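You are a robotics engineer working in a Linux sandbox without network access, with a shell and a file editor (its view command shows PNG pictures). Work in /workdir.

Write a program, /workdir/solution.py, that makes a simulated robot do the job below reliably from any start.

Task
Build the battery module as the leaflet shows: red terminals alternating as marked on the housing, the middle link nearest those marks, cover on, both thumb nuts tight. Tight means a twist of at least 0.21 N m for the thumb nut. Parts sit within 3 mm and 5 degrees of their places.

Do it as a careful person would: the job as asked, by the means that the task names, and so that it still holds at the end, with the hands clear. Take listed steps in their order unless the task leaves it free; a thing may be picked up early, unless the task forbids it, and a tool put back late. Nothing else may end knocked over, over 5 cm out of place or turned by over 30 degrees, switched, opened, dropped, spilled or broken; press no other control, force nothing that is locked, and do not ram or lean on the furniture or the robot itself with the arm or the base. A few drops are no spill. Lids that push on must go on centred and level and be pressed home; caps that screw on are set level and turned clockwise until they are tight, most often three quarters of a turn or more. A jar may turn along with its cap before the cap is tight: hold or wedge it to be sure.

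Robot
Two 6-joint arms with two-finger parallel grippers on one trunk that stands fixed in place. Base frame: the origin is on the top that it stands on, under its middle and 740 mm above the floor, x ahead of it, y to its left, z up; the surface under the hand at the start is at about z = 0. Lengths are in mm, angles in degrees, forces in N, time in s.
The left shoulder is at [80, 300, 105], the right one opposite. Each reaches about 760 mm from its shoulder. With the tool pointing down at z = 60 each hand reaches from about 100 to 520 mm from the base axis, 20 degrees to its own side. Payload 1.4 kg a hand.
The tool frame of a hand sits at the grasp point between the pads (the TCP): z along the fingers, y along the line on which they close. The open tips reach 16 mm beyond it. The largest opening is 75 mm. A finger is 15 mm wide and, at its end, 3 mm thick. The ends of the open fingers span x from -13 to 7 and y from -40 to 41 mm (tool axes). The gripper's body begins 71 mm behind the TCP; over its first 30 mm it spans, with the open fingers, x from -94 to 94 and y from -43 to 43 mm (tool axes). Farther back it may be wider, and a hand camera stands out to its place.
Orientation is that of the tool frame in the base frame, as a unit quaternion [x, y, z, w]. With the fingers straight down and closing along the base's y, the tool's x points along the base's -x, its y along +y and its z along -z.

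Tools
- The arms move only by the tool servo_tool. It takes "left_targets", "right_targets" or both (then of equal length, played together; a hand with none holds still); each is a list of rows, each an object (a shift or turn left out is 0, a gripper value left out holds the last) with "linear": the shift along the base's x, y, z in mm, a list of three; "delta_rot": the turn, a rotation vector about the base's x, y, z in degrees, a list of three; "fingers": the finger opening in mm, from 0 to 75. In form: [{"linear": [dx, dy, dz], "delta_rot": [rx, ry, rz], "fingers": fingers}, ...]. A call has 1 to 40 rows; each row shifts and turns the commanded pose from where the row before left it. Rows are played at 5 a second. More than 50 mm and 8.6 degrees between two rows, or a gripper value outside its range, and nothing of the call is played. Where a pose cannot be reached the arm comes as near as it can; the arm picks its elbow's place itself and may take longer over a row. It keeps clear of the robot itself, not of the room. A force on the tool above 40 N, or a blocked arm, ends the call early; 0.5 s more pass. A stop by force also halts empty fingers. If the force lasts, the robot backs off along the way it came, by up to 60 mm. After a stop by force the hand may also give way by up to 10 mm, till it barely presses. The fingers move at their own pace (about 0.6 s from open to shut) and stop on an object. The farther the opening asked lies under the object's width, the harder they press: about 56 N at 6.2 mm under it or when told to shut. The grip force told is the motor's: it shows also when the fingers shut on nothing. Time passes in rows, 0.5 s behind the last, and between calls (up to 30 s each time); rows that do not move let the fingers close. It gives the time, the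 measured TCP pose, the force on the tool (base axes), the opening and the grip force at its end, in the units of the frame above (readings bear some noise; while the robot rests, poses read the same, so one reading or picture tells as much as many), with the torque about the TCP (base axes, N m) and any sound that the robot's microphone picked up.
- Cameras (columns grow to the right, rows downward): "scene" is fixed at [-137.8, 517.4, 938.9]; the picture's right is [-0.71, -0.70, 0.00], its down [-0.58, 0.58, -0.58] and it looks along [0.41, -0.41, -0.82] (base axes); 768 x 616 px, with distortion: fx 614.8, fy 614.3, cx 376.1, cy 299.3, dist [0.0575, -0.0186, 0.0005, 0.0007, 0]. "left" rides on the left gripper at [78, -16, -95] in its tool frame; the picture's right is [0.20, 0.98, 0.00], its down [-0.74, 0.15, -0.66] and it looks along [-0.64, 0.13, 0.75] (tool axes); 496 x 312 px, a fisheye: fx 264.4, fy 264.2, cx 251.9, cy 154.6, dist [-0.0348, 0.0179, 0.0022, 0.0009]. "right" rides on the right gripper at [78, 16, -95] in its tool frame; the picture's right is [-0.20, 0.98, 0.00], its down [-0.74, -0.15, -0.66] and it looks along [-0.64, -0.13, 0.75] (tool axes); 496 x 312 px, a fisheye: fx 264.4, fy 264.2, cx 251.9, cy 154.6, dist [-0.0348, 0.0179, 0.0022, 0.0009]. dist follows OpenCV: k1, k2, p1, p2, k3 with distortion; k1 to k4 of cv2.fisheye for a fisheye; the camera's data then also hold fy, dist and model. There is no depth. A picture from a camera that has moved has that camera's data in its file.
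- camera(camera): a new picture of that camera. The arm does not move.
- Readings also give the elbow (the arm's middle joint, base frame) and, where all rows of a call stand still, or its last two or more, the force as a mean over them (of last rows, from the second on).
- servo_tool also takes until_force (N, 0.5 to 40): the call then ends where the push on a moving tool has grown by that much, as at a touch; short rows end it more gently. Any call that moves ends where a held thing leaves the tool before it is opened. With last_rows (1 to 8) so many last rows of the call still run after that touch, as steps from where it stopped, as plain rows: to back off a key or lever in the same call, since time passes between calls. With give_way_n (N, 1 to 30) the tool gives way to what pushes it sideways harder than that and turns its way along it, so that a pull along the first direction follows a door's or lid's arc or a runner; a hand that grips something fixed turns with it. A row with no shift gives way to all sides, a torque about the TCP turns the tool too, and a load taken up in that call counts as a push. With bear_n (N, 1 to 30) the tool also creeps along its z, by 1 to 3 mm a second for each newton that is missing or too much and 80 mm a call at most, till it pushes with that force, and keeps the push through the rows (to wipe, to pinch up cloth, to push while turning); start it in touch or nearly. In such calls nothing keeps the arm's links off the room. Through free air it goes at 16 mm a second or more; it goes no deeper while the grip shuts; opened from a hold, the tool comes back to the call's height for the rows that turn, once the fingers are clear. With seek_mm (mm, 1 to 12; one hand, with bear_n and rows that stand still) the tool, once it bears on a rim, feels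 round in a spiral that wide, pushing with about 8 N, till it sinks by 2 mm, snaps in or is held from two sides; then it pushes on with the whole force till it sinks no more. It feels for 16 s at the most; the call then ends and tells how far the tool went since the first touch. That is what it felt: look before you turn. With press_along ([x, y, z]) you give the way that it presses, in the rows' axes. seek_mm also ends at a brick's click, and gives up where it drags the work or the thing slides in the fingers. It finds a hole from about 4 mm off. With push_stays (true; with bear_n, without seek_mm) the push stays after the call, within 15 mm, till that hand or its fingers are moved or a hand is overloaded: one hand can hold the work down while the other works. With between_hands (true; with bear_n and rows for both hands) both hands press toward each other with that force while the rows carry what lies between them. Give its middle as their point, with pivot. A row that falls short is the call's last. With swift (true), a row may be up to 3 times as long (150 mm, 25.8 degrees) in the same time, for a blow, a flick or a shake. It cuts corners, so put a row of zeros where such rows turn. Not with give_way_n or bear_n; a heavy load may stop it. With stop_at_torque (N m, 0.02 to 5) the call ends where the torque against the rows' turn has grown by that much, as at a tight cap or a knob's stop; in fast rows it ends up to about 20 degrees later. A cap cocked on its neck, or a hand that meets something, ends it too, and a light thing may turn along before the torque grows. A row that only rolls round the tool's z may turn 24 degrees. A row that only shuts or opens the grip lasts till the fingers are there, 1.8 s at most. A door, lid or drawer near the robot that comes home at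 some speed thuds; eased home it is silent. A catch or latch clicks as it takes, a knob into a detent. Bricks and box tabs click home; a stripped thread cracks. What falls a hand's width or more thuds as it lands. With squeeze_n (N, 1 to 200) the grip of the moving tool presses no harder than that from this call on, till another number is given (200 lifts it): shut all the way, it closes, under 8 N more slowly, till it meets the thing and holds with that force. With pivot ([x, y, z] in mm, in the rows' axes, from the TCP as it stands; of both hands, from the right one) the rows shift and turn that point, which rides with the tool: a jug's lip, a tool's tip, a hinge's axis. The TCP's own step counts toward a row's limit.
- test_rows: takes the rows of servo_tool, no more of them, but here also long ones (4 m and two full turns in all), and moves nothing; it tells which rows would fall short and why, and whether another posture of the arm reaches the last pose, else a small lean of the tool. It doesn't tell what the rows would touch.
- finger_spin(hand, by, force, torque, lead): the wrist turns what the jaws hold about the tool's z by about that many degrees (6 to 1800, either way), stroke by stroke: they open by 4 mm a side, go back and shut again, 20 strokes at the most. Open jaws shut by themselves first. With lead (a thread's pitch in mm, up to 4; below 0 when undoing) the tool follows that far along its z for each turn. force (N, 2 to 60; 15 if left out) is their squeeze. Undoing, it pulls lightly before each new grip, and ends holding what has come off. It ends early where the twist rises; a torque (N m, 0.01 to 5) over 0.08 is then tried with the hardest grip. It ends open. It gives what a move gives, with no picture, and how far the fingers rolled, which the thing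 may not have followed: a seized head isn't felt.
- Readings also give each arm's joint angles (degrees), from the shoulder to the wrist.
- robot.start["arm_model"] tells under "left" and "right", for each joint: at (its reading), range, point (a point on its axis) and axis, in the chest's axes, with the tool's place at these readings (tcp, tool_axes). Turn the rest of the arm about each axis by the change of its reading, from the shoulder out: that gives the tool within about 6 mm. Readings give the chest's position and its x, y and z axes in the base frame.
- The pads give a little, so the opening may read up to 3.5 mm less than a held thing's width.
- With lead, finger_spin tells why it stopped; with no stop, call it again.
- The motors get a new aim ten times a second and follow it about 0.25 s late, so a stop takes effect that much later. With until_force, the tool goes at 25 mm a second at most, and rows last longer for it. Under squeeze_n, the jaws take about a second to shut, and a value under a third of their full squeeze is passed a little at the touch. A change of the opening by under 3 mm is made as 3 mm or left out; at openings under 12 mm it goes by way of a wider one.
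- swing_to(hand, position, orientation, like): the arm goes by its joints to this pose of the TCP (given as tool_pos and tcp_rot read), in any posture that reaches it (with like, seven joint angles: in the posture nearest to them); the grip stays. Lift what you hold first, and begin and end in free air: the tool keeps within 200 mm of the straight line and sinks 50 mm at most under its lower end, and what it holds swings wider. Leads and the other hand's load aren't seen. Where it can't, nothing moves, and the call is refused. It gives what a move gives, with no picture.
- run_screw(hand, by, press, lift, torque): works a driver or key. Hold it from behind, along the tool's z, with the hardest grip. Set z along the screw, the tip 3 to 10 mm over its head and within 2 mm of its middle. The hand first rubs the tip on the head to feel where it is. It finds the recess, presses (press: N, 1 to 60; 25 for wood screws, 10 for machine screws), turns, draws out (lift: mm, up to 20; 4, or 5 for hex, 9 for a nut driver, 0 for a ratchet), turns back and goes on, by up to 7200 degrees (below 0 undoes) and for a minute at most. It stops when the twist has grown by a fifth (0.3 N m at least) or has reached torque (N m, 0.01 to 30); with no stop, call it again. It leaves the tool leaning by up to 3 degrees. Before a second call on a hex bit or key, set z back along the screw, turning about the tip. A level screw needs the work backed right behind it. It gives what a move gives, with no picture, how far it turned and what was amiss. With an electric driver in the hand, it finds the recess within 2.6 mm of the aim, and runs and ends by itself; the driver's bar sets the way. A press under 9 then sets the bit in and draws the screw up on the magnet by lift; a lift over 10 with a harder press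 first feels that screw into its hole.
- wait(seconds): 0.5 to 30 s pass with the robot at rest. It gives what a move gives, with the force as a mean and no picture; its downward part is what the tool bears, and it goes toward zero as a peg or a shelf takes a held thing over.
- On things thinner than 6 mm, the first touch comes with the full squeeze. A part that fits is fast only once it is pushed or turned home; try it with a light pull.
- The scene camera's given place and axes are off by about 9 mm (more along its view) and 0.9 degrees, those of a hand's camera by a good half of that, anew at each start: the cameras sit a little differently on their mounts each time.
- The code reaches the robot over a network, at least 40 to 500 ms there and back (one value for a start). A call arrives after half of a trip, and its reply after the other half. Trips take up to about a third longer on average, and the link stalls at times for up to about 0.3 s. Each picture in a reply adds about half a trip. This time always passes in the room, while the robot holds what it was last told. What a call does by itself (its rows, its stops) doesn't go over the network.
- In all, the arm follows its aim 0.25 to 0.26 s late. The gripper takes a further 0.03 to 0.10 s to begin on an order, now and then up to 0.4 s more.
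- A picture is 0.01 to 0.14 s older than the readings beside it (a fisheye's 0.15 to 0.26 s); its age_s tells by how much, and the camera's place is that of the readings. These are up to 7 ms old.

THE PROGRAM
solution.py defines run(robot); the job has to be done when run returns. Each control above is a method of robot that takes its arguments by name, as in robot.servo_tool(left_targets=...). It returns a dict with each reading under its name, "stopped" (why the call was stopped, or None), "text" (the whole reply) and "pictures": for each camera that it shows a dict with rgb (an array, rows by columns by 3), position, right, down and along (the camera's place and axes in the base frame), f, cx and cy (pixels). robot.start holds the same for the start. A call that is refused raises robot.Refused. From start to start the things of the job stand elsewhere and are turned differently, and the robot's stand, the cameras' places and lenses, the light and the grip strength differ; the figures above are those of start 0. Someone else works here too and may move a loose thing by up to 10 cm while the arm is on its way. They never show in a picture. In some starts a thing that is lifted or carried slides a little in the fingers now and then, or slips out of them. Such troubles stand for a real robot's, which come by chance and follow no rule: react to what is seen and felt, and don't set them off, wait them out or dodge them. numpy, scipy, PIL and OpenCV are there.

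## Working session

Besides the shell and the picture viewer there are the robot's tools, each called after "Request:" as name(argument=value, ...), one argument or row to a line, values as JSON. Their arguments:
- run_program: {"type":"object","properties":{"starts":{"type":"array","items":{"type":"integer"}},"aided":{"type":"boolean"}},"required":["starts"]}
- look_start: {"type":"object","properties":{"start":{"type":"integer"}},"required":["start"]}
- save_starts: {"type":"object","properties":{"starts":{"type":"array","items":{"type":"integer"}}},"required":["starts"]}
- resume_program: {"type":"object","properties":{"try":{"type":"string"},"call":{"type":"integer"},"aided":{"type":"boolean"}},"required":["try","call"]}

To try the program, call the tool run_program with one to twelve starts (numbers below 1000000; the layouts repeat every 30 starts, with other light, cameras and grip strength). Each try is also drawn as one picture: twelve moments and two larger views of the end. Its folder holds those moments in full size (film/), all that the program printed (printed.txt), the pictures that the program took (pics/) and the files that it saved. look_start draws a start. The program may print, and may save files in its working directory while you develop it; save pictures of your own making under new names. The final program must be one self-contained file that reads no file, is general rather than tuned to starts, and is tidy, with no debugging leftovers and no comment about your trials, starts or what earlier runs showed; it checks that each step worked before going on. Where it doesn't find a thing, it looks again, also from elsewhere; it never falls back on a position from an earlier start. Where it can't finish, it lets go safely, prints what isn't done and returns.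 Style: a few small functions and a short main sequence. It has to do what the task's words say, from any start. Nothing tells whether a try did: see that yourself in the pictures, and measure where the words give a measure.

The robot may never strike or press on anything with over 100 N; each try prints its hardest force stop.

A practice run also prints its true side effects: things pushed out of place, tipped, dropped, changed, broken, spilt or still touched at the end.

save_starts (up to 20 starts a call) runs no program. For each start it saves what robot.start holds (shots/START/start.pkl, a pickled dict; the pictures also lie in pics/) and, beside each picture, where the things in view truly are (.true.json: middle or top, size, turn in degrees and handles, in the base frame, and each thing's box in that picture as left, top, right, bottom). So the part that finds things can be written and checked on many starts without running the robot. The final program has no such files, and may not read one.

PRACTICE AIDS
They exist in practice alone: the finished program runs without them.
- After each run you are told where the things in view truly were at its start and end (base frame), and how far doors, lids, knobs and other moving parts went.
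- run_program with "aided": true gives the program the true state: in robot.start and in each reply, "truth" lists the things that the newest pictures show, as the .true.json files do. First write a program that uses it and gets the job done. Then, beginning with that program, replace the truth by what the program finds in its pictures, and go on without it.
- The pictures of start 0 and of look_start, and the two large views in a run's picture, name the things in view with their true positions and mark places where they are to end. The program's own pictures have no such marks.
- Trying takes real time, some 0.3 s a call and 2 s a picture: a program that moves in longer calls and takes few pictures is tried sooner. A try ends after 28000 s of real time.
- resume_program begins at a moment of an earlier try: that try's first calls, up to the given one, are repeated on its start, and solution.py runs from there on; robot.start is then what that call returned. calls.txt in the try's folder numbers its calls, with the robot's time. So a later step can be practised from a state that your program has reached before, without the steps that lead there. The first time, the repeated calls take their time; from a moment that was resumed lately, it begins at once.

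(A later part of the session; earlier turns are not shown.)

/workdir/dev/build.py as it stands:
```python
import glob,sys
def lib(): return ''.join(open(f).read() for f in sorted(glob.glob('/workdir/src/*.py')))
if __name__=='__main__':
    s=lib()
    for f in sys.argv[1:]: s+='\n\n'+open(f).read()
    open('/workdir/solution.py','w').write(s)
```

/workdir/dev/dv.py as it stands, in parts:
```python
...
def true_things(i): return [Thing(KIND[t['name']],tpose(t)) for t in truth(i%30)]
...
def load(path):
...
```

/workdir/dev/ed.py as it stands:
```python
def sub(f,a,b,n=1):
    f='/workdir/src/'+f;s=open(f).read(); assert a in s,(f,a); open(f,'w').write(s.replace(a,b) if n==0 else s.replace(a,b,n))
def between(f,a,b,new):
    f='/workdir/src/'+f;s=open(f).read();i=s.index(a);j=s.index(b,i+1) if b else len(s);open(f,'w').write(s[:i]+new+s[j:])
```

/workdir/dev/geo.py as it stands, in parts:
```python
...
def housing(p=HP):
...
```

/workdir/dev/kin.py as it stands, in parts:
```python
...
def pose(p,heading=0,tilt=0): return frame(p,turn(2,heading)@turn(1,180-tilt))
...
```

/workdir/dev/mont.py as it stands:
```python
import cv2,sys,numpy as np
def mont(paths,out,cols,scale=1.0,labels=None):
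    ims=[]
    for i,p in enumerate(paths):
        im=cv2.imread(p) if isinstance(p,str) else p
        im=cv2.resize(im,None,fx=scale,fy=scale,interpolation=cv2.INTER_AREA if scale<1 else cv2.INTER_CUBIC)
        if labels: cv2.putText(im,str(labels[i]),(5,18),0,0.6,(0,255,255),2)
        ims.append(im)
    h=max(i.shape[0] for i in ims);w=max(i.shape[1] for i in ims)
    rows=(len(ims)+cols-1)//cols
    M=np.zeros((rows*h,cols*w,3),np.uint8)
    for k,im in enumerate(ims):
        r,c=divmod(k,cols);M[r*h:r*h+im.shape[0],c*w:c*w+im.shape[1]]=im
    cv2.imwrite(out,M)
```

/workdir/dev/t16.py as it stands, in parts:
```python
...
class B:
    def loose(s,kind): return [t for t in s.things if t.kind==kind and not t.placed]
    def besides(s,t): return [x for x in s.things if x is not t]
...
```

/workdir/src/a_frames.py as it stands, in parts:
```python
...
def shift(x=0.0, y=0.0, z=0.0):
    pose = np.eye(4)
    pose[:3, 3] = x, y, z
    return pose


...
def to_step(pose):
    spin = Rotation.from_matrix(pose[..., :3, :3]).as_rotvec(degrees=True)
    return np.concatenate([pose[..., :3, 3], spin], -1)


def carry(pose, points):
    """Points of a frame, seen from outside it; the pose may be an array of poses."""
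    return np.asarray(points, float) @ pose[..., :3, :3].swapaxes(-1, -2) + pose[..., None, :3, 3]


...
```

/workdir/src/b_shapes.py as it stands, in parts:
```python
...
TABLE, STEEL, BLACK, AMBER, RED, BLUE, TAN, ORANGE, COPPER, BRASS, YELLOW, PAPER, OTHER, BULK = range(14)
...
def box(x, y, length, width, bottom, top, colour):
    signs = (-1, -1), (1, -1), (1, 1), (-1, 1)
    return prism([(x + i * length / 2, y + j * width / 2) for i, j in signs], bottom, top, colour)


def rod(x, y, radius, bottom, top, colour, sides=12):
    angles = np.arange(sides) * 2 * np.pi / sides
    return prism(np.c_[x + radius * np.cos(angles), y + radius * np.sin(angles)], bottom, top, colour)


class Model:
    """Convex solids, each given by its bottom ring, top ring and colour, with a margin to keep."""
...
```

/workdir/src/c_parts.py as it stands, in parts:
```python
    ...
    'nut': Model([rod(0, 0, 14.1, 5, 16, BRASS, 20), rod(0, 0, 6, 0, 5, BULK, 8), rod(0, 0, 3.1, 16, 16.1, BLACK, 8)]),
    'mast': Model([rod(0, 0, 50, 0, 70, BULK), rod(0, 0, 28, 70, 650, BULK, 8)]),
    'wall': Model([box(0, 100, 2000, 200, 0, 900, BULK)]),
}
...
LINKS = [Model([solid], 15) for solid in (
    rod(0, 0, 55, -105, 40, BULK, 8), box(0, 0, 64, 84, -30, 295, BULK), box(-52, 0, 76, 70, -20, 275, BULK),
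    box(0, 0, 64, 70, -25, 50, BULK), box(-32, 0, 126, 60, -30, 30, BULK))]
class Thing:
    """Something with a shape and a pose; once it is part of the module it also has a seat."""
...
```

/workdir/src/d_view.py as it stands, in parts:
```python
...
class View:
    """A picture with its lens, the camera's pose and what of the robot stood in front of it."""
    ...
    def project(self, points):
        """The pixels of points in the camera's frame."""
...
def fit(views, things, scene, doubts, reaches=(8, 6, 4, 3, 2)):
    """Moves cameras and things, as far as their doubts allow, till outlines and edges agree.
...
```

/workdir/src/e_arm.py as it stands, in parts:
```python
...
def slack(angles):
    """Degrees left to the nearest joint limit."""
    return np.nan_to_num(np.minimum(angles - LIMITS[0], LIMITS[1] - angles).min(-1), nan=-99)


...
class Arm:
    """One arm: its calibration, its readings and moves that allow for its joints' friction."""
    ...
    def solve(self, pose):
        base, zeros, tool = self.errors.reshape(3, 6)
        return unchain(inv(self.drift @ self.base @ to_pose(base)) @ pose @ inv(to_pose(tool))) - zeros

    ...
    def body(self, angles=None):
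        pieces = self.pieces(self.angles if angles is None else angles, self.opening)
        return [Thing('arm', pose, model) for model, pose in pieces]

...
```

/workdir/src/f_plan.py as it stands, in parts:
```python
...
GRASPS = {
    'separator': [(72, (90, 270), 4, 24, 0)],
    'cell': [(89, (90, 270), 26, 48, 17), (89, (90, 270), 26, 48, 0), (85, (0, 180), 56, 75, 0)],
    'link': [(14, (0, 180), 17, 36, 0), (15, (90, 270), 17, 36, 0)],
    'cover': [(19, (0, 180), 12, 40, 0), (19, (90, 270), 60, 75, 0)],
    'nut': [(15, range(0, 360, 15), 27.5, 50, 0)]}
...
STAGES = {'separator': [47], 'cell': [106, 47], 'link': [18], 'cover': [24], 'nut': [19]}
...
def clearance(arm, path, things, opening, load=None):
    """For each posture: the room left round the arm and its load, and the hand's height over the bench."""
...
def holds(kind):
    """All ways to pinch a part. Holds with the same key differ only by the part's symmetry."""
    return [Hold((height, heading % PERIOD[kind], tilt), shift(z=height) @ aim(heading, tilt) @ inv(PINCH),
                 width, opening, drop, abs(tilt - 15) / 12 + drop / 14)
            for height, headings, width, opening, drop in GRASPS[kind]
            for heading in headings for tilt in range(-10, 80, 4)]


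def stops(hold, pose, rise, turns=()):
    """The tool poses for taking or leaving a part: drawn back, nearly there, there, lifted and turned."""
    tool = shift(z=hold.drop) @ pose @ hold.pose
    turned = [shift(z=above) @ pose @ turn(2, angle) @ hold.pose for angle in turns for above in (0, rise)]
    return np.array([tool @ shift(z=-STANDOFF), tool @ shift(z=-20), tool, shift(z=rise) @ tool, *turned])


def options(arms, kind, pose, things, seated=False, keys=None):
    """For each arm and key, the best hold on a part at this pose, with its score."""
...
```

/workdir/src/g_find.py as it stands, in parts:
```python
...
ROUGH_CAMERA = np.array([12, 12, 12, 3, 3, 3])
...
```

```bash
cd /workdir/dev; cat dv.py | head -40; export OMP_NUM_THREADS=1 OPENBLAS_NUM_THREADS=1; (python3 t15.py $(seq 0 14) > o1.txt 2>&1 &) ; python3 t15.py $(seq 15 29) > o2.txt 2>&1; sleep 20; cat o1.txt o2.txt | sed 's/ w[0-9]*//g' | cut -c1-330
```

```text
import build;exec(build.lib())
def note(*a): print(*[np.round(to_step(x),1) if isinstance(x,np.ndarray) and x.shape==(4,4) else round(float(x),2) if isinstance(x,(float,np.floating)) else x for x in a])
import pickle,sys,time,json
from mont import mont
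from lay import things as truth
np.set_printoptions(precision=2,suppress=True,linewidth=220)
KIND={'small cell':'cell','cell link':'link','thumb nut':'nut','cell separator':'separator','module cover':'cover','slotted holder':'holder','module housing':'housing','leaflet':'leaflet'}
def tpose(t): return shift(*t['centre'][:2],0 if 'hous' in t['name'] else t['foot_top_z'][0])@turn(2,t['yaw'])
def true_things(i): return [Thing(KIND[t['name']],tpose(t)) for t in truth(i%30)]
def draw(view,things,scene=None,k=2,gamma=.7):
    im=cv2.resize((np.clip(view.image[...,::-1],0,1)**gamma*255).astype(np.uint8),None,fx=k,fy=k,interpolation=cv2.INTER_CUBIC)
    for th in things:
        o=Outline(view,th,scene or things)
        for u,t in zip(o.pixels,o.tangents):
            p=(u+.5)*k-.5
            cv2.line(im,tuple(((p-t*k*.8)*16).astype(int)),tuple(((p+t*k*.8)*16).astype(int)),(255,0,255),1,cv2.LINE_AA,4)
    return im[::-1,::-1].copy() if view.fisheye else im
def load(path):
    L=pickle.load(open(path,'rb'))
    class R: start=L[0][2]
    A={s:Arm(R,s) for s in('left','right')};V=[]
    for n,k,r in L[1:]:
        if n=='camera':
            v=View(r['pictures'][k['camera']]);v.arm=a=A.get(k['camera']);v.state=[(x.angles,x.opening) for x in A.values()]
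            if a: v.angles=a.angles;v.opening=a.opening;v.pose=a.tool()@a.mount
            v.blockers=[(m,inv(v.pose)@p) for x in A.values() for m,p in x.pieces(x.angles,x.opening) if not(x is a and m is CAMERA)]
            V.append(v)
        elif 'clock' in r:
            for a in A.values(): a.read(r)
    return list(A.values()),V
0 sepR t26 -5 | sepR t34 -6 | sepR t42 -7 | celR t34 -8 | celL t26 -8 | celR t50 -12 | RELAY celL t34 -13 | celL t26 -8 | linL t18 -6 | linL t22 -6 | linR t30 -7 | covL t22 -4 | nutL t18 -5 | nutL t30 -7 11s
1 sepL t18 -3 | sepL t26 -5 | sepL t34 -6 | celL t22 -7 | celL t22 -7 | celL t22 -10 | celL t30 -13 | linL t14 -5 | linL t18 -5 | linL t18 -6 | covR t50 -9 | nutL t18 -6 | nutL t26 -6 10s
2 sepR t18 -2 | sepR t18 -3 | sepR t18 -3 | celL t34 -7 | celR t26 -7 | celR t34 -8 | celL t42 -8 | linR t18 -6 | linR t18 -6 | FAIL link | covR t22 -4 | nutR t22 -6 | nutL t30 -6 13s
3 sepR t18 -3 | sepR t18 -3 | sepR t22 -4 | celL t34 -6 | celL t46 -11 | RELAY celL t18 -13 | celL t30 -8 | FAIL cell | linR t26 -6 | linL t22 -7 | linR t22 -7 | covL t30 -5 | nutR t26 -6 | nutL t26 -6 11s
4 sepR t18 -3 | sepR t18 -3 | sepR t22 -4 | celL t30 -6 | celR t30 -6 | celL t34 -7 | RELAY celL t18 -14 | celR t34 -9 | linL t26 -6 | linR t22 -7 | linR t30 -11 | covR t30 -5 | nutR t26 -6 | nutL t26 -6 12s
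5 sepR t18 -3 | sepR t18 -3 | sepR t18 -3 | celR t30 -8 | celR t58 -11 | celL t50 -12 | celR t46 -12 | linR t18 -5 | linR t18 -6 | linR t26 -7 | covR t22 -4 | nutR t22 -6 | nutL t30 -7 10s
6 sepL t18 -2 | sepL t18 -3 | sepL t18 -3 | celL t26 -8 | celL t46 -11 | RELAY celL t42 -13 | celL t30 -8 | RELAY celL t54 -17 | celL t42 -12 | linL t18 -5 | linL t18 -6 | linL t30 -10 | covL t22 -4 | nutL t22 -5 | RELAY nutL t46 -13 | nutL t30 -7 11s
7 sepL t34 -5 | sepL t42 -6 | sepL t50 -8 | celL t22 -7 | celL t22 -7 | celL t22 -8 | RELAY celL t18 -12 | celL t26 -7 | linL t14 -5 | linL t14 -5 | linR t42 -9 | covL t14 -6 | nutL t18 -6 | RELAY nutL t-6 -13 | nutL t26 -6 18s
8 sepR t38 -6 | sepR t46 -8 | sepR t58 -16 | celL t26 -8 | celR t46 -9 | RELAY celL t10 -12 | celL t22 -7 | FAIL cell | linL t18 -5 | linL t18 -6 | linL t22 -7 | covR t42 -7 | nutL t22 -5 | RELAY nutL t18 -13 | nutR t38 -8 16s
9 sepL t38 -6 | sepL t46 -7 | FAIL separator | celL t22 -7 | celL t34 -10 | RELAY celL t38 -13 | celL t34 -8 | RELAY celR t30 -14 | celL t30 -9 | linL t14 -5 | linL t14 -5 | linL t30 -8 | covL t18 -4 | nutL t18 -6 | nutL t26 -6 12s
10 sepR t18 -2 | sepR t18 -3 | sepR t18 -3 | celR t26 -8 | celR t26 -8 | celR t30 -8 | celR t30 -9 | linR t18 -6 | linR t22 -6 | linL t46 -8 | covR t18 -7 | nutR t22 -6 | nutL t30 -6 11s
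11 sepR t18 -3 | sepR t18 -3 | sepR t22 -4 | celR t30 -6 | celL t34 -6 | celL t30 -8 | RELAY celL t18 -14 | celR t34 -9 | linR t26 -6 | linL t30 -7 | linL t30 -8 | covR t34 -6 | nutR t26 -6 | nutL t26 -6 14s
12 sepR t26 -5 | sepR t34 -6 | sepL t42 -6 | celL t22 -8 | celR t42 -10 | celR t50 -12 | RELAY celL t18 -13 | celL t34 -8 | linL t18 -6 | linL t22 -6 | linL t30 -7 | covL t22 -4 | nutL t18 -5 | nutL t30 -7 12s
13 sepR t14 -2 | sepR t18 -3 | sepR t18 -3 | celL t34 -7 | celL t38 -7 | celR t34 -7 | celR t34 -9 | linR t18 -6 | linR t18 -6 | linR t30 -7 | covR t22 -4 | nutR t22 -6 | nutL t30 -7 14s
14 sepR t18 -3 | sepR t18 -3 | sepR t18 -4 | celL t26 -5 | celR t30 -5 | celL t38 -10 | RELAY celL t14 -11 | celL t26 -6 | linR t18 -5 | linR t22 -5 | linL t22 -5 | covR t26 -5 | nutL t22 -5 | nutR t26 -6 13s
15 sepR t18 -3 | sepR t18 -3 | sepR t22 -4 | celL t30 -6 | celR t42 -8 | celR t34 -8 | RELAY celR t46 -14 | celL t34 -9 | linR t26 -6 | linR t30 -7 | linR t26 -12 | covL t30 -5 | nutR t26 -6 | nutL t26 -6 12s
16 sepR t26 -5 | sepR t34 -6 | sepR t42 -7 | celL t30 -7 | celL t26 -8 | celL t42 -10 | RELAY celL t10 -13 | celL t30 -8 | linL t18 -6 | linL t22 -6 | linL t30 -6 | covL t22 -4 | nutL t18 -5 | nutR t38 -8 12s
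17 sepR t26 -5 | sepR t34 -6 | sepL t42 -6 | celL t30 -7 | celL t26 -7 | celL t34 -11 | RELAY celL t10 -13 | celL t30 -8 | linL t18 -6 | linR t30 -6 | linL t26 -7 | covL t22 -4 | nutL t18 -5 | nutR t30 -7 11s
18 sepR t18 -3 | sepR t18 -3 | sepR t22 -4 | celR t30 -6 | celL t30 -6 | celL t38 -10 | RELAY celR t38 -14 | celL t34 -9 | linR t22 -6 | linR t22 -7 | RELAY linR t14 -12 | linL t22 -7 | covR t30 -5 | nutR t26 -6 | nutL t26 -6 12s
19 sepR t14 -2 | sepR t18 -3 | sepR t18 -3 | celL t34 -7 | celL t38 -8 | RELAY celL t14 -12 | celR t26 -7 | RELAY celL t14 -12 | celR t26 -7 | linR t18 -6 | linR t22 -6 | linR t26 -8 | covR t22 -4 | nutR t22 -6 | nutL t30 -7 12s
20 sepR t22 -3 | sepR t22 -4 | sepR t26 -4 | celL t30 -5 | celR t22 -8 | RELAY celL t30 -11 | celL t26 -6 | RELAY celR t14 -12 | celR t22 -7 | linR t14 -5 | linR t18 -5 | linR t18 -6 | covL t26 -5 | nutR t22 -5 | nutR t22 -6 11s
21 sepR t38 -6 | sepR t46 -8 | sepR t62 -10 | celL t22 -7 | celL t22 -7 | celL t30 -8 | celL t26 -9 | linL t18 -6 | linL t18 -6 | linL t30 -7 | covL t18 -4 | nutL t22 -5 | nutL t26 -6 12s
22 sepR t18 -3 | sepR t18 -3 | sepR t22 -4 | celL t30 -7 | celL t30 -7 | celL t58 -14 | FAIL cell | linR t22 -6 | linR t26 -7 | linL t30 -7 | covR t30 -5 | nutR t26 -6 | nutL t26 -6 12s
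23 sepL t34 -5 | sepR t38 -6 | sepL t42 -6 | celL t22 -7 | celR t42 -7 | celL t30 -8 | celL t22 -10 | linL t18 -5 | linL t18 -6 | linL t18 -6 | covL t22 -4 | nutL t22 -5 | RELAY nutL t2 -14 | nutL t26 -6 16s
24 sepR t18 -2 | sepR t18 -3 | sepR t10 -6 | celR t26 -8 | celR t30 -8 | celL t46 -8 | RELAY celL t22 -12 | celR t22 -7 | linR t14 -5 | linR t14 -5 | linR t18 -6 | covR t14 -7 | nutR t18 -5 | nutL t46 -9 9s
25 sepR t18 -4 | sepR t26 -4 | sepR t30 -5 | celL t34 -7 | celL t30 -7 | celL t34 -9 | RELAY celL t14 -12 | celL t30 -7 | linL t22 -6 | linL t18 -6 | linR t30 -6 | covL t26 -5 | nutL t22 -5 | nutL t38 -8 15s
26 sepR t18 -3 | sepR t18 -3 | sepR t22 -4 | celL t30 -6 | celR t30 -9 | celL t38 -10 | RELAY celL t14 -11 | celL t34 -6 | linR t26 -6 | linL t30 -6 | linL t30 -7 | covL t30 -5 | nutR t26 -6 | nutL t26 -6 12s
27 sepR t18 -3 | sepR t18 -3 | sepR t22 -4 | celL t34 -7 | celL t30 -6 | celL t38 -10 | RELAY celL t6 -15 | celR t54 -10 | linR t26 -6 | linL t30 -7 | RELAY linR t14 -12 | linR t30 -7 | covR t30 -5 | nutR t26 -6 | nutL t26 -6 14s
28 sepR t26 -5 | sepR t34 -5 | sepR t42 -7 | celL t26 -7 | celL t26 -7 | celL t30 -8 | celL t30 -9 | linL t18 -6 | linL t22 -6 | linR t30 -7 | covL t22 -4 | nutL t18 -5 | nutR t42 -8 11s
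29 sepL t18 -3 | sepL t18 -3 | sepL t18 -3 | celL t22 -7 | celL t26 -7 | RELAY celL t26 -12 | celL t26 -7 | FAIL cell | linL t18 -6 | RELAY linR t38 -13 | linR t38 -8 | RELAY linR t34 -12 | linL t18 -6 | covL t22 -4 | nutL t22 -5 | nutL t30 -7 14s
```

View /workdir/dev/l0.png

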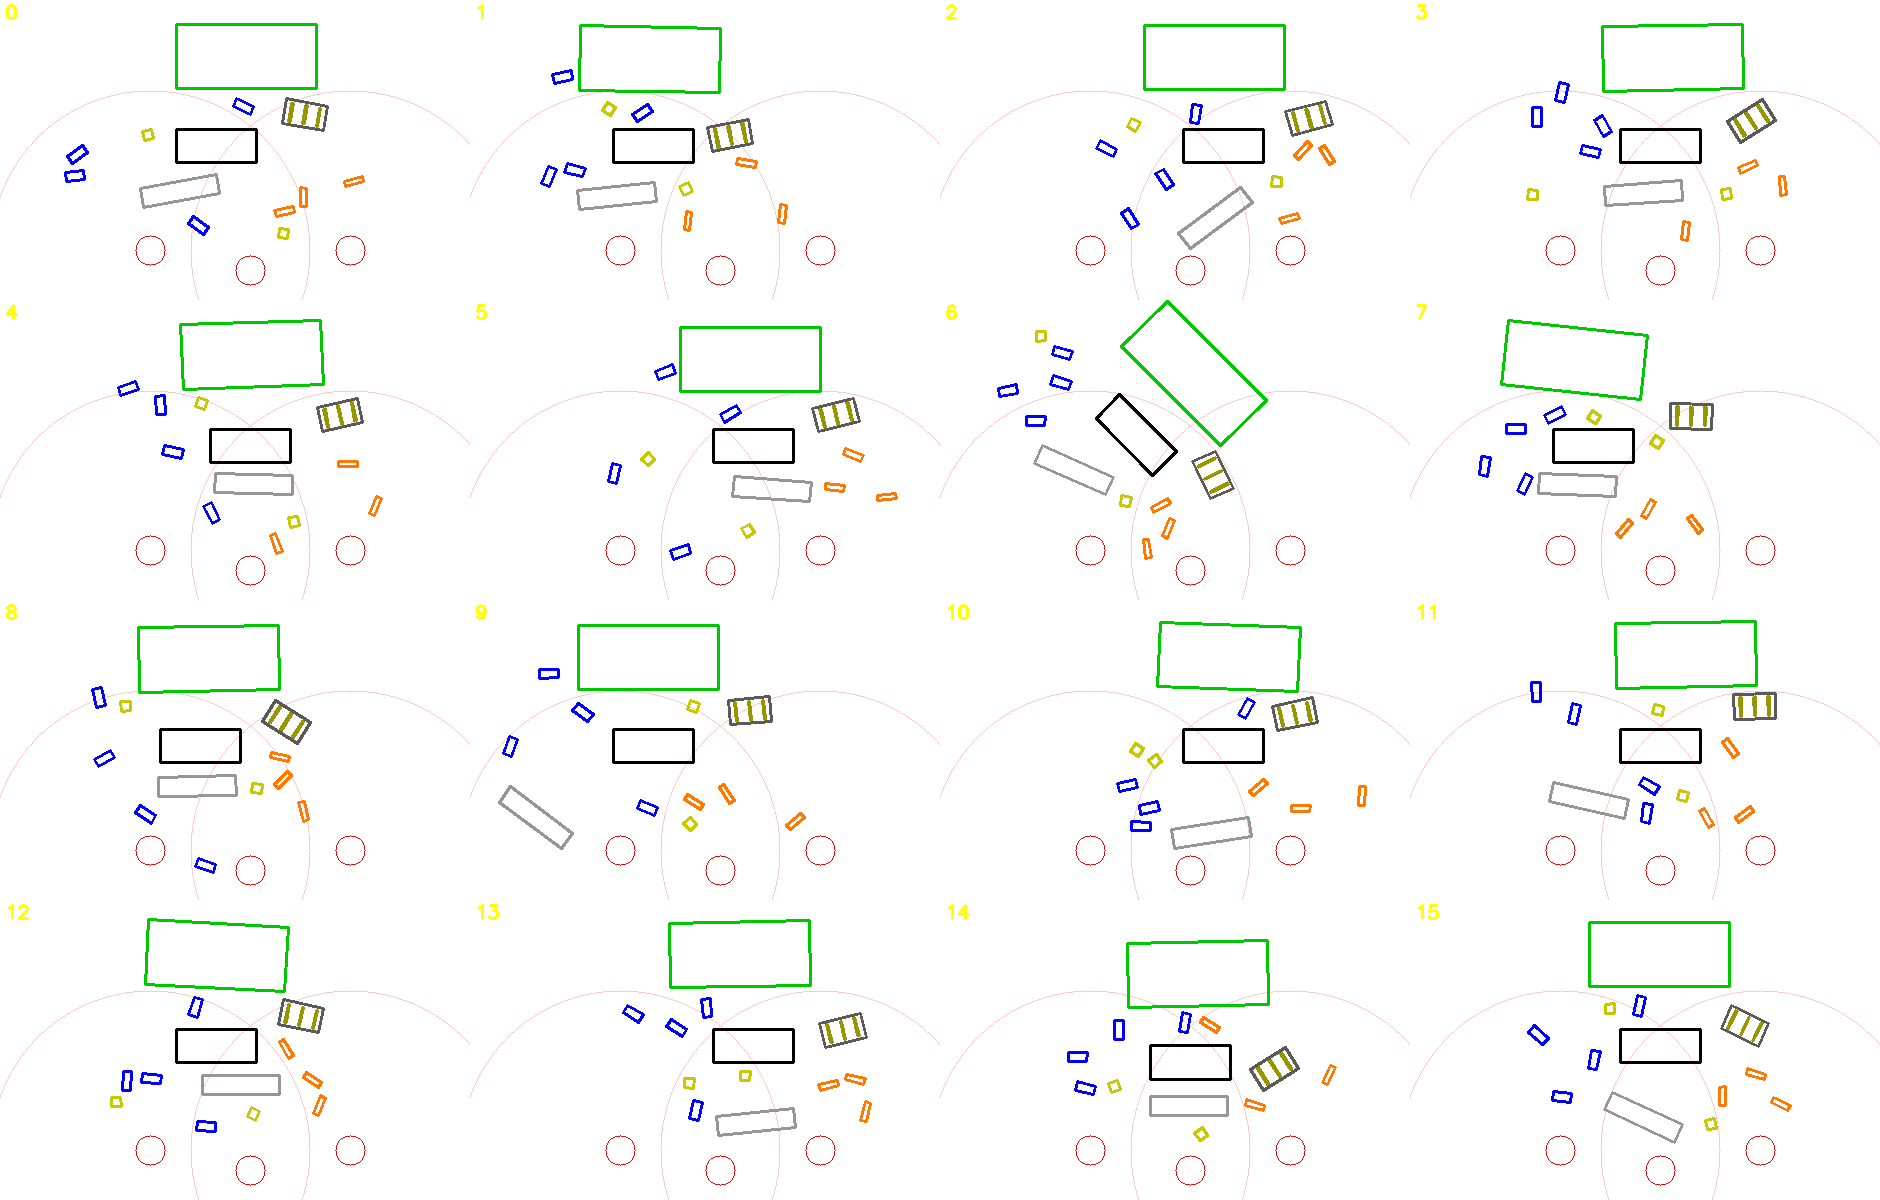

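```bash
cd /workdir/dev; export OMP_NUM_THREADS=1; sed -i 's/not t.placed/t.seat is None/' t16.py; python3 t16.py 2>&1 | sed 's/np.float64//g' | cut -c1-330
```

```text
2 link [ 155. -299.  -75.] H [ 199. -218.   15.] -99 [((5.0), 'left', (14, 0, 38), (34.6), 'cell', np.int64(2)), ((4.8), 'left', (14, 0, 42), (45.0), 'cell', np.int64(2)), ((4.7), 'left', (14, 0, 46), (53.5), 'cell', np.int64(2)), ((4.0), 'left', (14, 0, 34), (19.4), 'cell', np.int64(3))]
6 nut [701. 447.   2.] H [-411.54    7.07  137.  ] -99 [((-10.7), 'left', (15, 0, 50), (20.4), 'cell', np.int64(2)), ((-12.3), 'left', (15, 0, 54), (33.0), 'cell', np.int64(2)), ((-15.6), 'left', (15, 0, 54), (42.6), 'cell', np.int64(2)), ((-16.6), 'left', (15, 0, 50), (32.8), 'cell', np.int64(2))]
8 cell [167. 313. -33.] H [-163. -206.   57.] -99 [((-3.3), 'right', (89, 90, 50), (24.8), 'mast', np.int64(0)), ((-6.5), 'right', (89, 90, 54), (37.0), 'mast', np.int64(0)), ((-10.3), 'right', (89, 90, 58), (46.2), 'mast', np.int64(0)), ((-12.5), 'left', (85, 0, 18), (0.1), 'cell', np.int64(2))]
22 cell [165. 362. -90.] H [-362. -208.    0.] -99 [((25.0), 'right', (85, 180, 66), (46.1), 'cell', np.int64(0)), ((25.0), 'right', (85, 180, 62), (37.6), 'cell', np.int64(0)), ((25.0), 'right', (85, 180, 58), (26.1), 'cell', np.int64(0)), ((18.1), 'right', (85, 180, 70), (53.0), 'cell', np.int64(2))]
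29 cell [602. 304. 102.] H [-240.42   38.18 -123.  ] -99 [((-2.0), 'left', (89, 270, 54), (70.5), 'housing', np.int64(2)), ((-2.1), 'left', (89, 270, 38), (42.1), 'housing', np.int64(2)), ((-2.5), 'left', (89, 270, 50), (66.4), 'housing', np.int64(3)), ((-2.5), 'left', (89, 270, 42), (50.5), 'housing', np.int64(2))]
```

View /workdir/dev/l1.png

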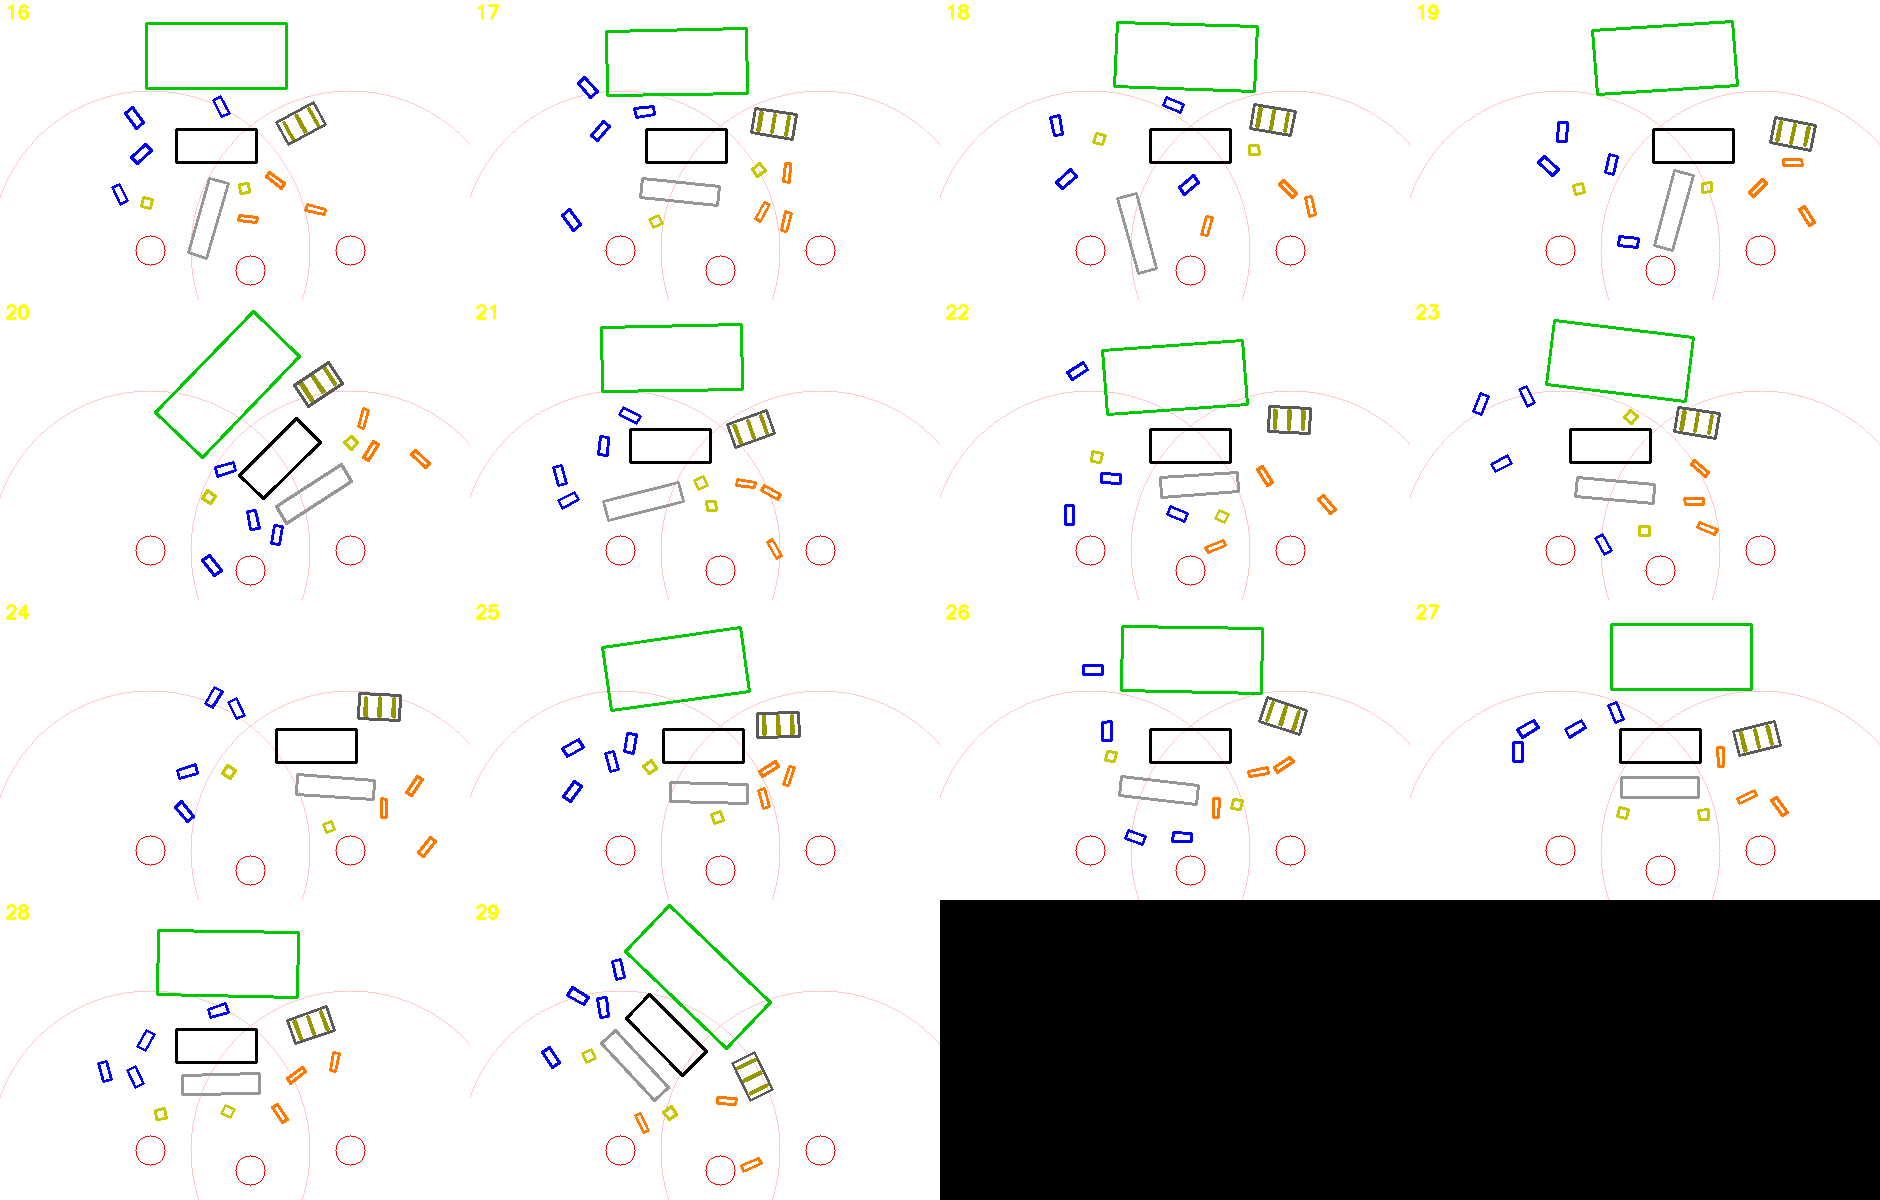

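```bash
cd /workdir/dev; cat > t30.py <<'E'
from dv import *
def wire(view,things,k=2):
    im=cv2.resize((np.clip(view.image[...,::-1],0,1)**.6*255).astype(np.uint8),None,fx=k,fy=k,interpolation=cv2.INTER_CUBIC)
    for t in things:
        for a,b,_,_ in t.model.edges:
            p=carry(inv(view.pose)@t.pose,np.linspace(a,b,8))
            if p[:,2].min()<10: continue
            cv2.polylines(im,[(((view.project(p)+.5)*k-.5)*16).astype(np.int32)],False,(255,0,255),1,cv2.LINE_AA,4)
    return im
if __name__=='__main__':
    ims=[]
    for i in (2,8):
        class R: start=pickle.load(open(f'../shots/{i}/start.pkl','rb'))
        A=[Arm(R,s) for s in('left','right')]
        v=View(R.start['pictures']['scene'])
        H=[t for t in true_things(i) if t.kind=='housing'][0]
        fit([v],[H],[H],{v:ROUGH_CAMERA},(12,10,8,6,4,3,2))
        ims.append(wire(v,[a.body()[0] for a in A]+[Thing('mast',shift())],2)[500:1232,300:1536])
    mont(ims,'a.png',1,1)
E
python3 t30.py
```

```text
(no output)
```

View /workdir/dev/a.png

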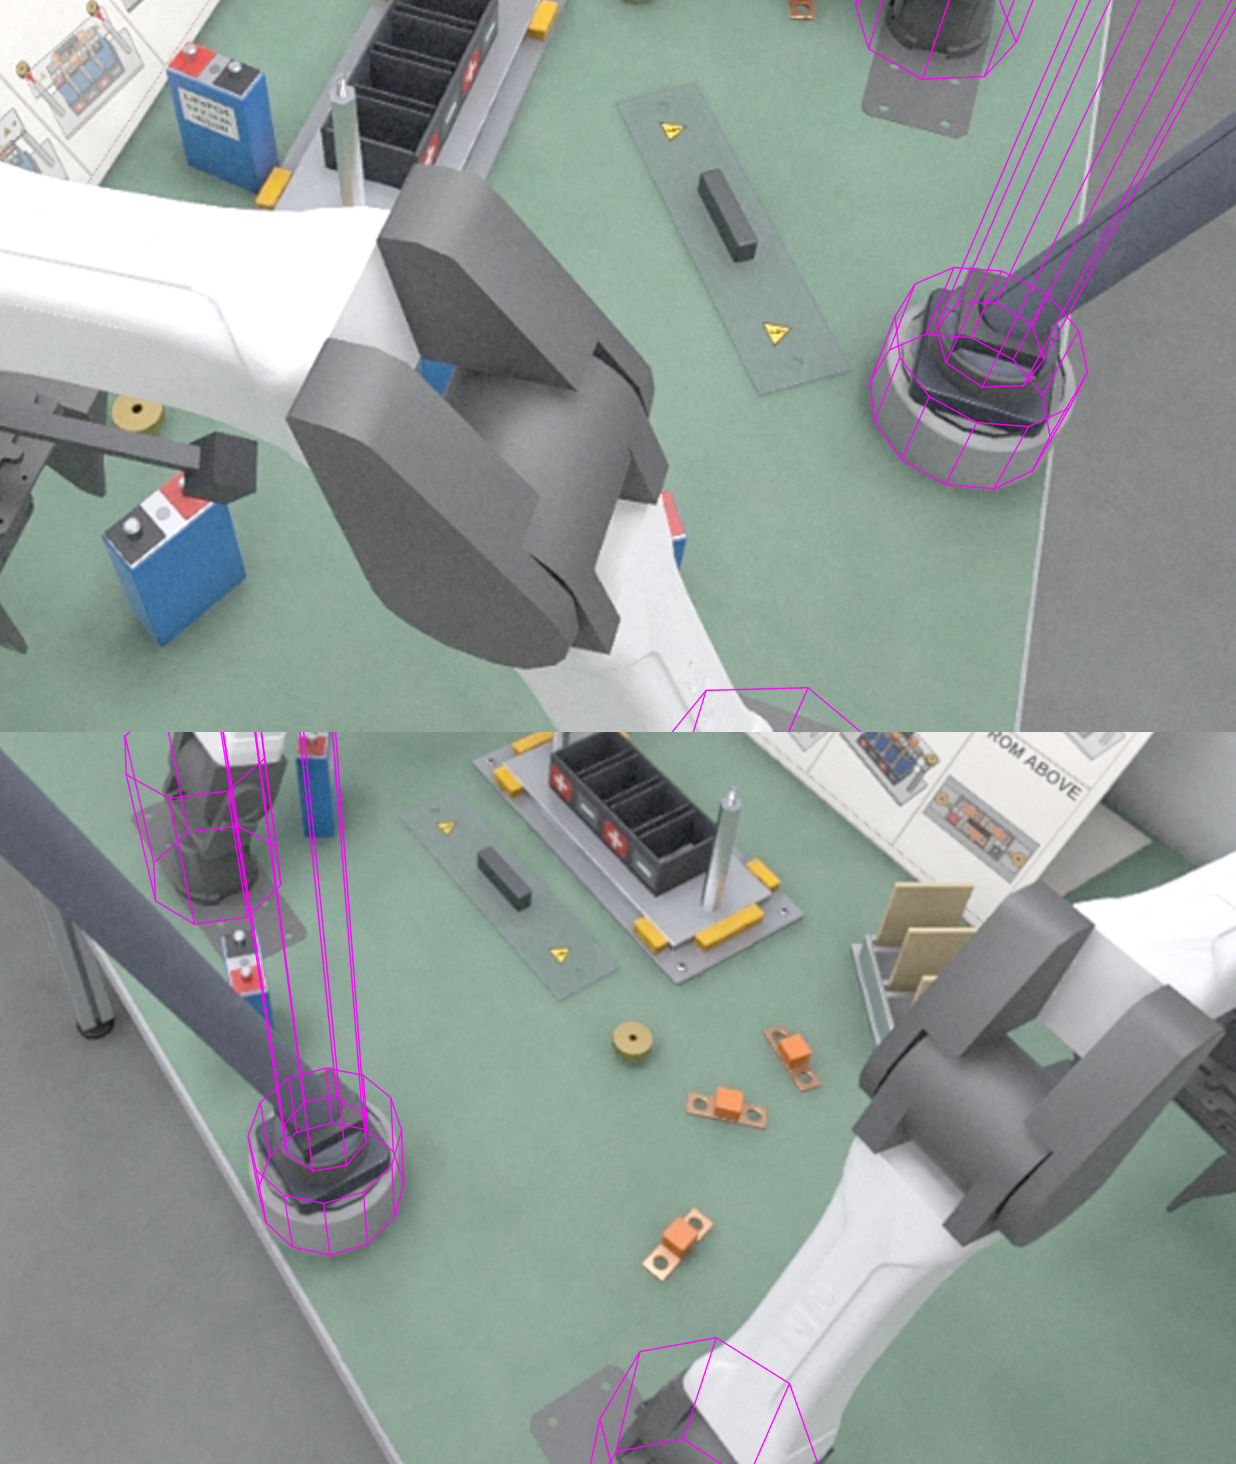

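```bash
cd /workdir/dev; cat > t31.py <<'E'
from t30 import *
ims=[]
low,high,_=rod(0,0,20,70,650,BULK,8)
mast=Model([rod(0,0,50,0,70,BULK),(low,np.array(high)-(200,0,0),BULK)])
base=Model([rod(0,0,38,-105,-45,BULK,12),box(12,0,84,84,-45,35,BULK),box(0,0,72,200,-105,-102,BULK)])
for i in (2,8,5,12):
    class R: start=pickle.load(open(f'../shots/{i}/start.pkl','rb'))
    A=[Arm(R,s) for s in('left','right')]
    v=View(R.start['pictures']['scene'])
    H=[t for t in true_things(i) if t.kind=='housing'][0]
    fit([v],[H],[H],{v:ROUGH_CAMERA},(12,10,8,6,4,3,2))
    im=wire(v,[Thing('x',a.body()[0].pose,base) for a in A]+[Thing('mast',shift(),mast)],3)
    far=max(A,key=lambda a:norm(a.base[:3,3]-v.pose[:3,3]))
    u,w=(v.project(carry(inv(v.pose),far.base[:3,3]-(0,0,30)))[0]*3).astype(int)
    ims.append(im[max(w-200,0):w+200,max(u-180,0):u+180])
    u,w=(v.project(carry(inv(v.pose),(-40,0,200)))[0]*3).astype(int)
    ims.append(cv2.resize(im[max(w-500,0):w+500,max(u-450,0):u+450],None,fx=.4,fy=.4,interpolation=cv2.INTER_AREA))
mont(ims,'a.png',4,1)
E
python3 t31.py
```

```text
(no output)
```

View /workdir/dev/a.png

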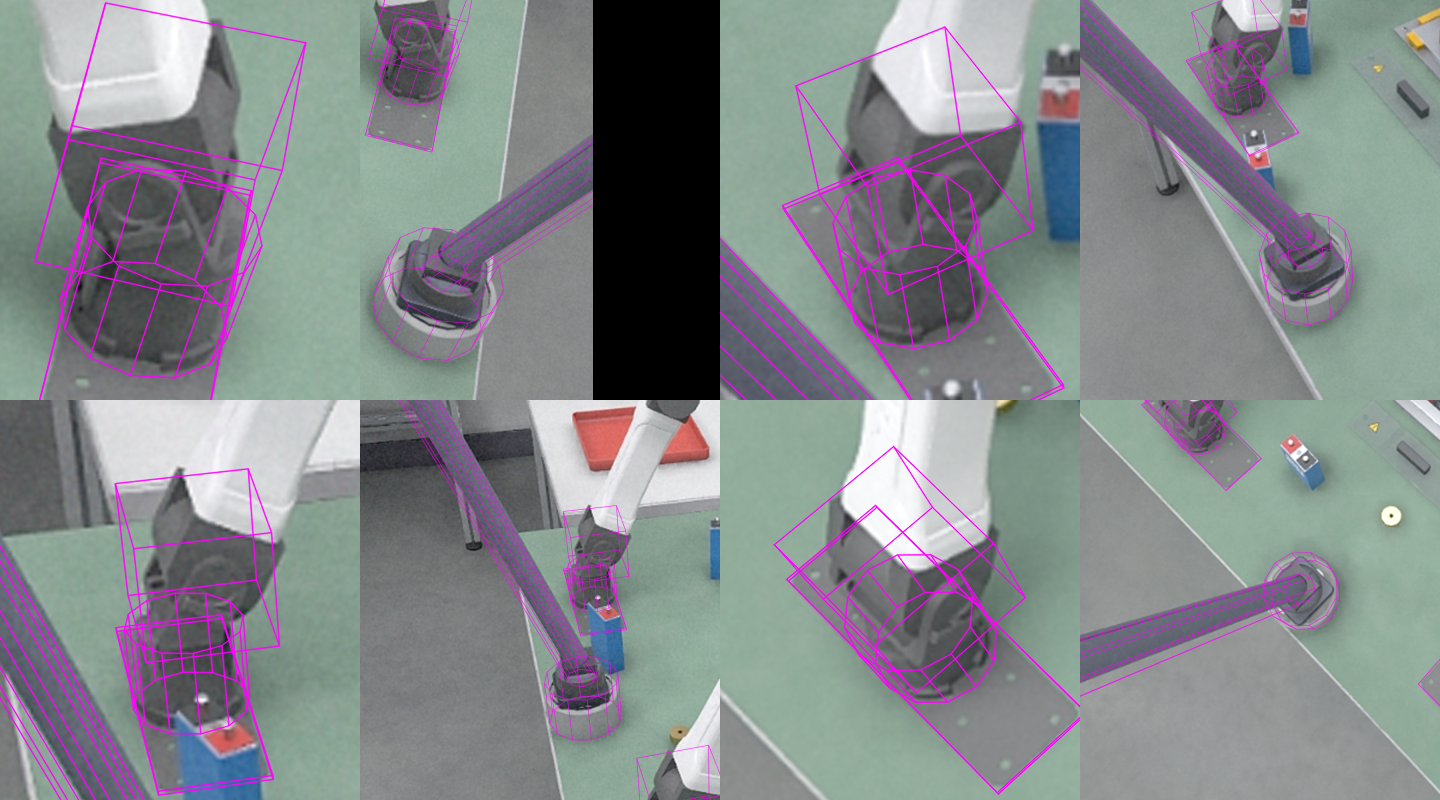

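```bash
cd /workdir/dev; export OMP_NUM_THREADS=1; python3 - <<'E'
from ed import *
sub('c_parts.py',"""    'mast': Model([rod(0, 0, 50, 0, 70, BULK), rod(0, 0, 28, 70, 650, BULK, 8)]),
""","""    'mast': Model([rod(0, 0, 50, 0, 80, BULK),
                   (rod(0, 0, 26, 80, 650, BULK, 8)[0], rod(-200, 0, 30, 80, 650, BULK, 8)[1], BULK)]),
""")
sub('c_parts.py',"rod(0, 0, 55, -105, 40, BULK, 8), box(0, 0, 64, 84","rod(0, 0, 42, -105, 30, BULK), box(0, 0, 64, 84")
E
cat > t16.py <<'E'
from dv import *
class B:
    def loose(s,kind): return [t for t in s.things if t.kind==kind and t.seat is None]
    def besides(s,*t): return [x for x in s.things if x not in t]
    def module(s): return [x for x in s.things if x.seat is not None]
def mk(i):
    class R: start=pickle.load(open(f'../shots/{i}/start.pkl','rb'))
    b=B();b.arms=[Arm(R,s) for s in('left','right')];b.arms[0].other=b.arms[1];b.arms[1].other=b.arms[0]
    b.things=true_things(i);b.housing=[t for t in b.things if t.kind=='housing'][0];b.housing.seat=b.housing.pose
    b.things+=[Thing('mast',shift()),Thing('wall',b.housing.pose@shift(y=372))]
    return b
def why(b,t,n=4):
    res=[]
    for arm in b.arms:
        for h in holds(t.kind):
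            if h.drop: continue
            p=arm.solve(stops(h,t.pose,min(STAGES[t.kind][0],40)));f=slack(p).min()
            if f>0:
                rs=[(clearance(arm,p,[o],h.opening)[0],o.kind) for o in b.besides(t)+arm.other.body()[:1]]
                r,k=min(rs,key=lambda x:x[0].min())
                res.append((round(float(r.min()),1),arm.side,h.key,round(float(f),1),k,int(r.argmin())))
    return sorted(res,reverse=True)[:n]
if __name__=='__main__':
  for i in range(30):
    b=mk(i)
    for t in b.things:
        if t.kind in GRASPS:
            o=options(b.arms,t.kind,t.pose,b.besides(t))
            s=max([x[0] for x in o.values()],default=-99)
            if s<-6: print(i,t.kind,to_step(t.pose)[[0,1,5]],'H',to_step(inv(b.housing.pose)@t.pose)[[0,1,5]],round(s),why(b,t),flush=True)
E
python3 t16.py | cut -c1-300
```

```text
2 link [ 155. -299.  -75.] H [ 199. -218.   15.] -99 [(-6.6, 'left', (14, 0, 50), 57.0, 'arm', 2), (-6.6, 'left', (14, 0, 46), 53.5, 'arm', 2), (-6.6, 'left', (14, 0, 42), 45.0, 'arm', 2), (-6.6, 'left', (14, 0, 38), 34.6, 'arm', 1)]
6 nut [701. 447.   2.] H [-411.54    7.07  137.  ] -99 [(-10.7, 'left', (15, 0, 50), 20.4, 'cell', 2), (-12.3, 'left', (15, 0, 54), 33.0, 'cell', 2), (-15.6, 'left', (15, 0, 54), 42.6, 'cell', 2), (-16.6, 'left', (15, 0, 50), 32.8, 'cell', 2)]
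8 cell [167. 313. -33.] H [-163. -206.   57.] -99 [(-11.2, 'right', (89, 90, 50), 24.8, 'arm', 2), (-12.5, 'left', (85, 0, 18), 0.1, 'cell', 2), (-12.5, 'left', (85, 0, 14), 0.7, 'cell', 2), (-14.2, 'left', (85, 0, 10), 0.7, 'cell', 2)]
22 cell [165. 362. -90.] H [-362. -208.    0.] -99 [(0.6, 'left', (85, 180, 2), 0.1, 'cell', 2), (-1.0, 'left', (85, 180, 14), 0.0, 'cell', 2), (-1.2, 'left', (85, 180, 10), 0.5, 'cell', 1), (-1.3, 'right', (85, 180, 78), 54.5, 'cell', 2)]
29 cell [602. 304. 102.] H [-240.42   38.18 -123.  ] -99 [(-2.0, 'left', (89, 270, 54), 70.5, 'housing', 2), (-2.1, 'left', (89, 270, 38), 42.1, 'housing', 2), (-2.5, 'left', (89, 270, 50), 66.4, 'housing', 3), (-2.5, 'left', (89, 270, 42), 50.5, 'housing', 2)]
29 link [ 16. -94. -66.] H [455.38 -94.75  69.  ] -99 [(-1.1, 'left', (15, 90, 10), 20.4, 'mast', 2), (-1.4, 'right', (15, 90, 2), 21.7, 'mast', 2), (-1.4, 'left', (15, 90, 2), 1.9, 'mast', 2), (-1.9, 'right', (15, 90, 38), 5.4, 'mast', 3)]
```

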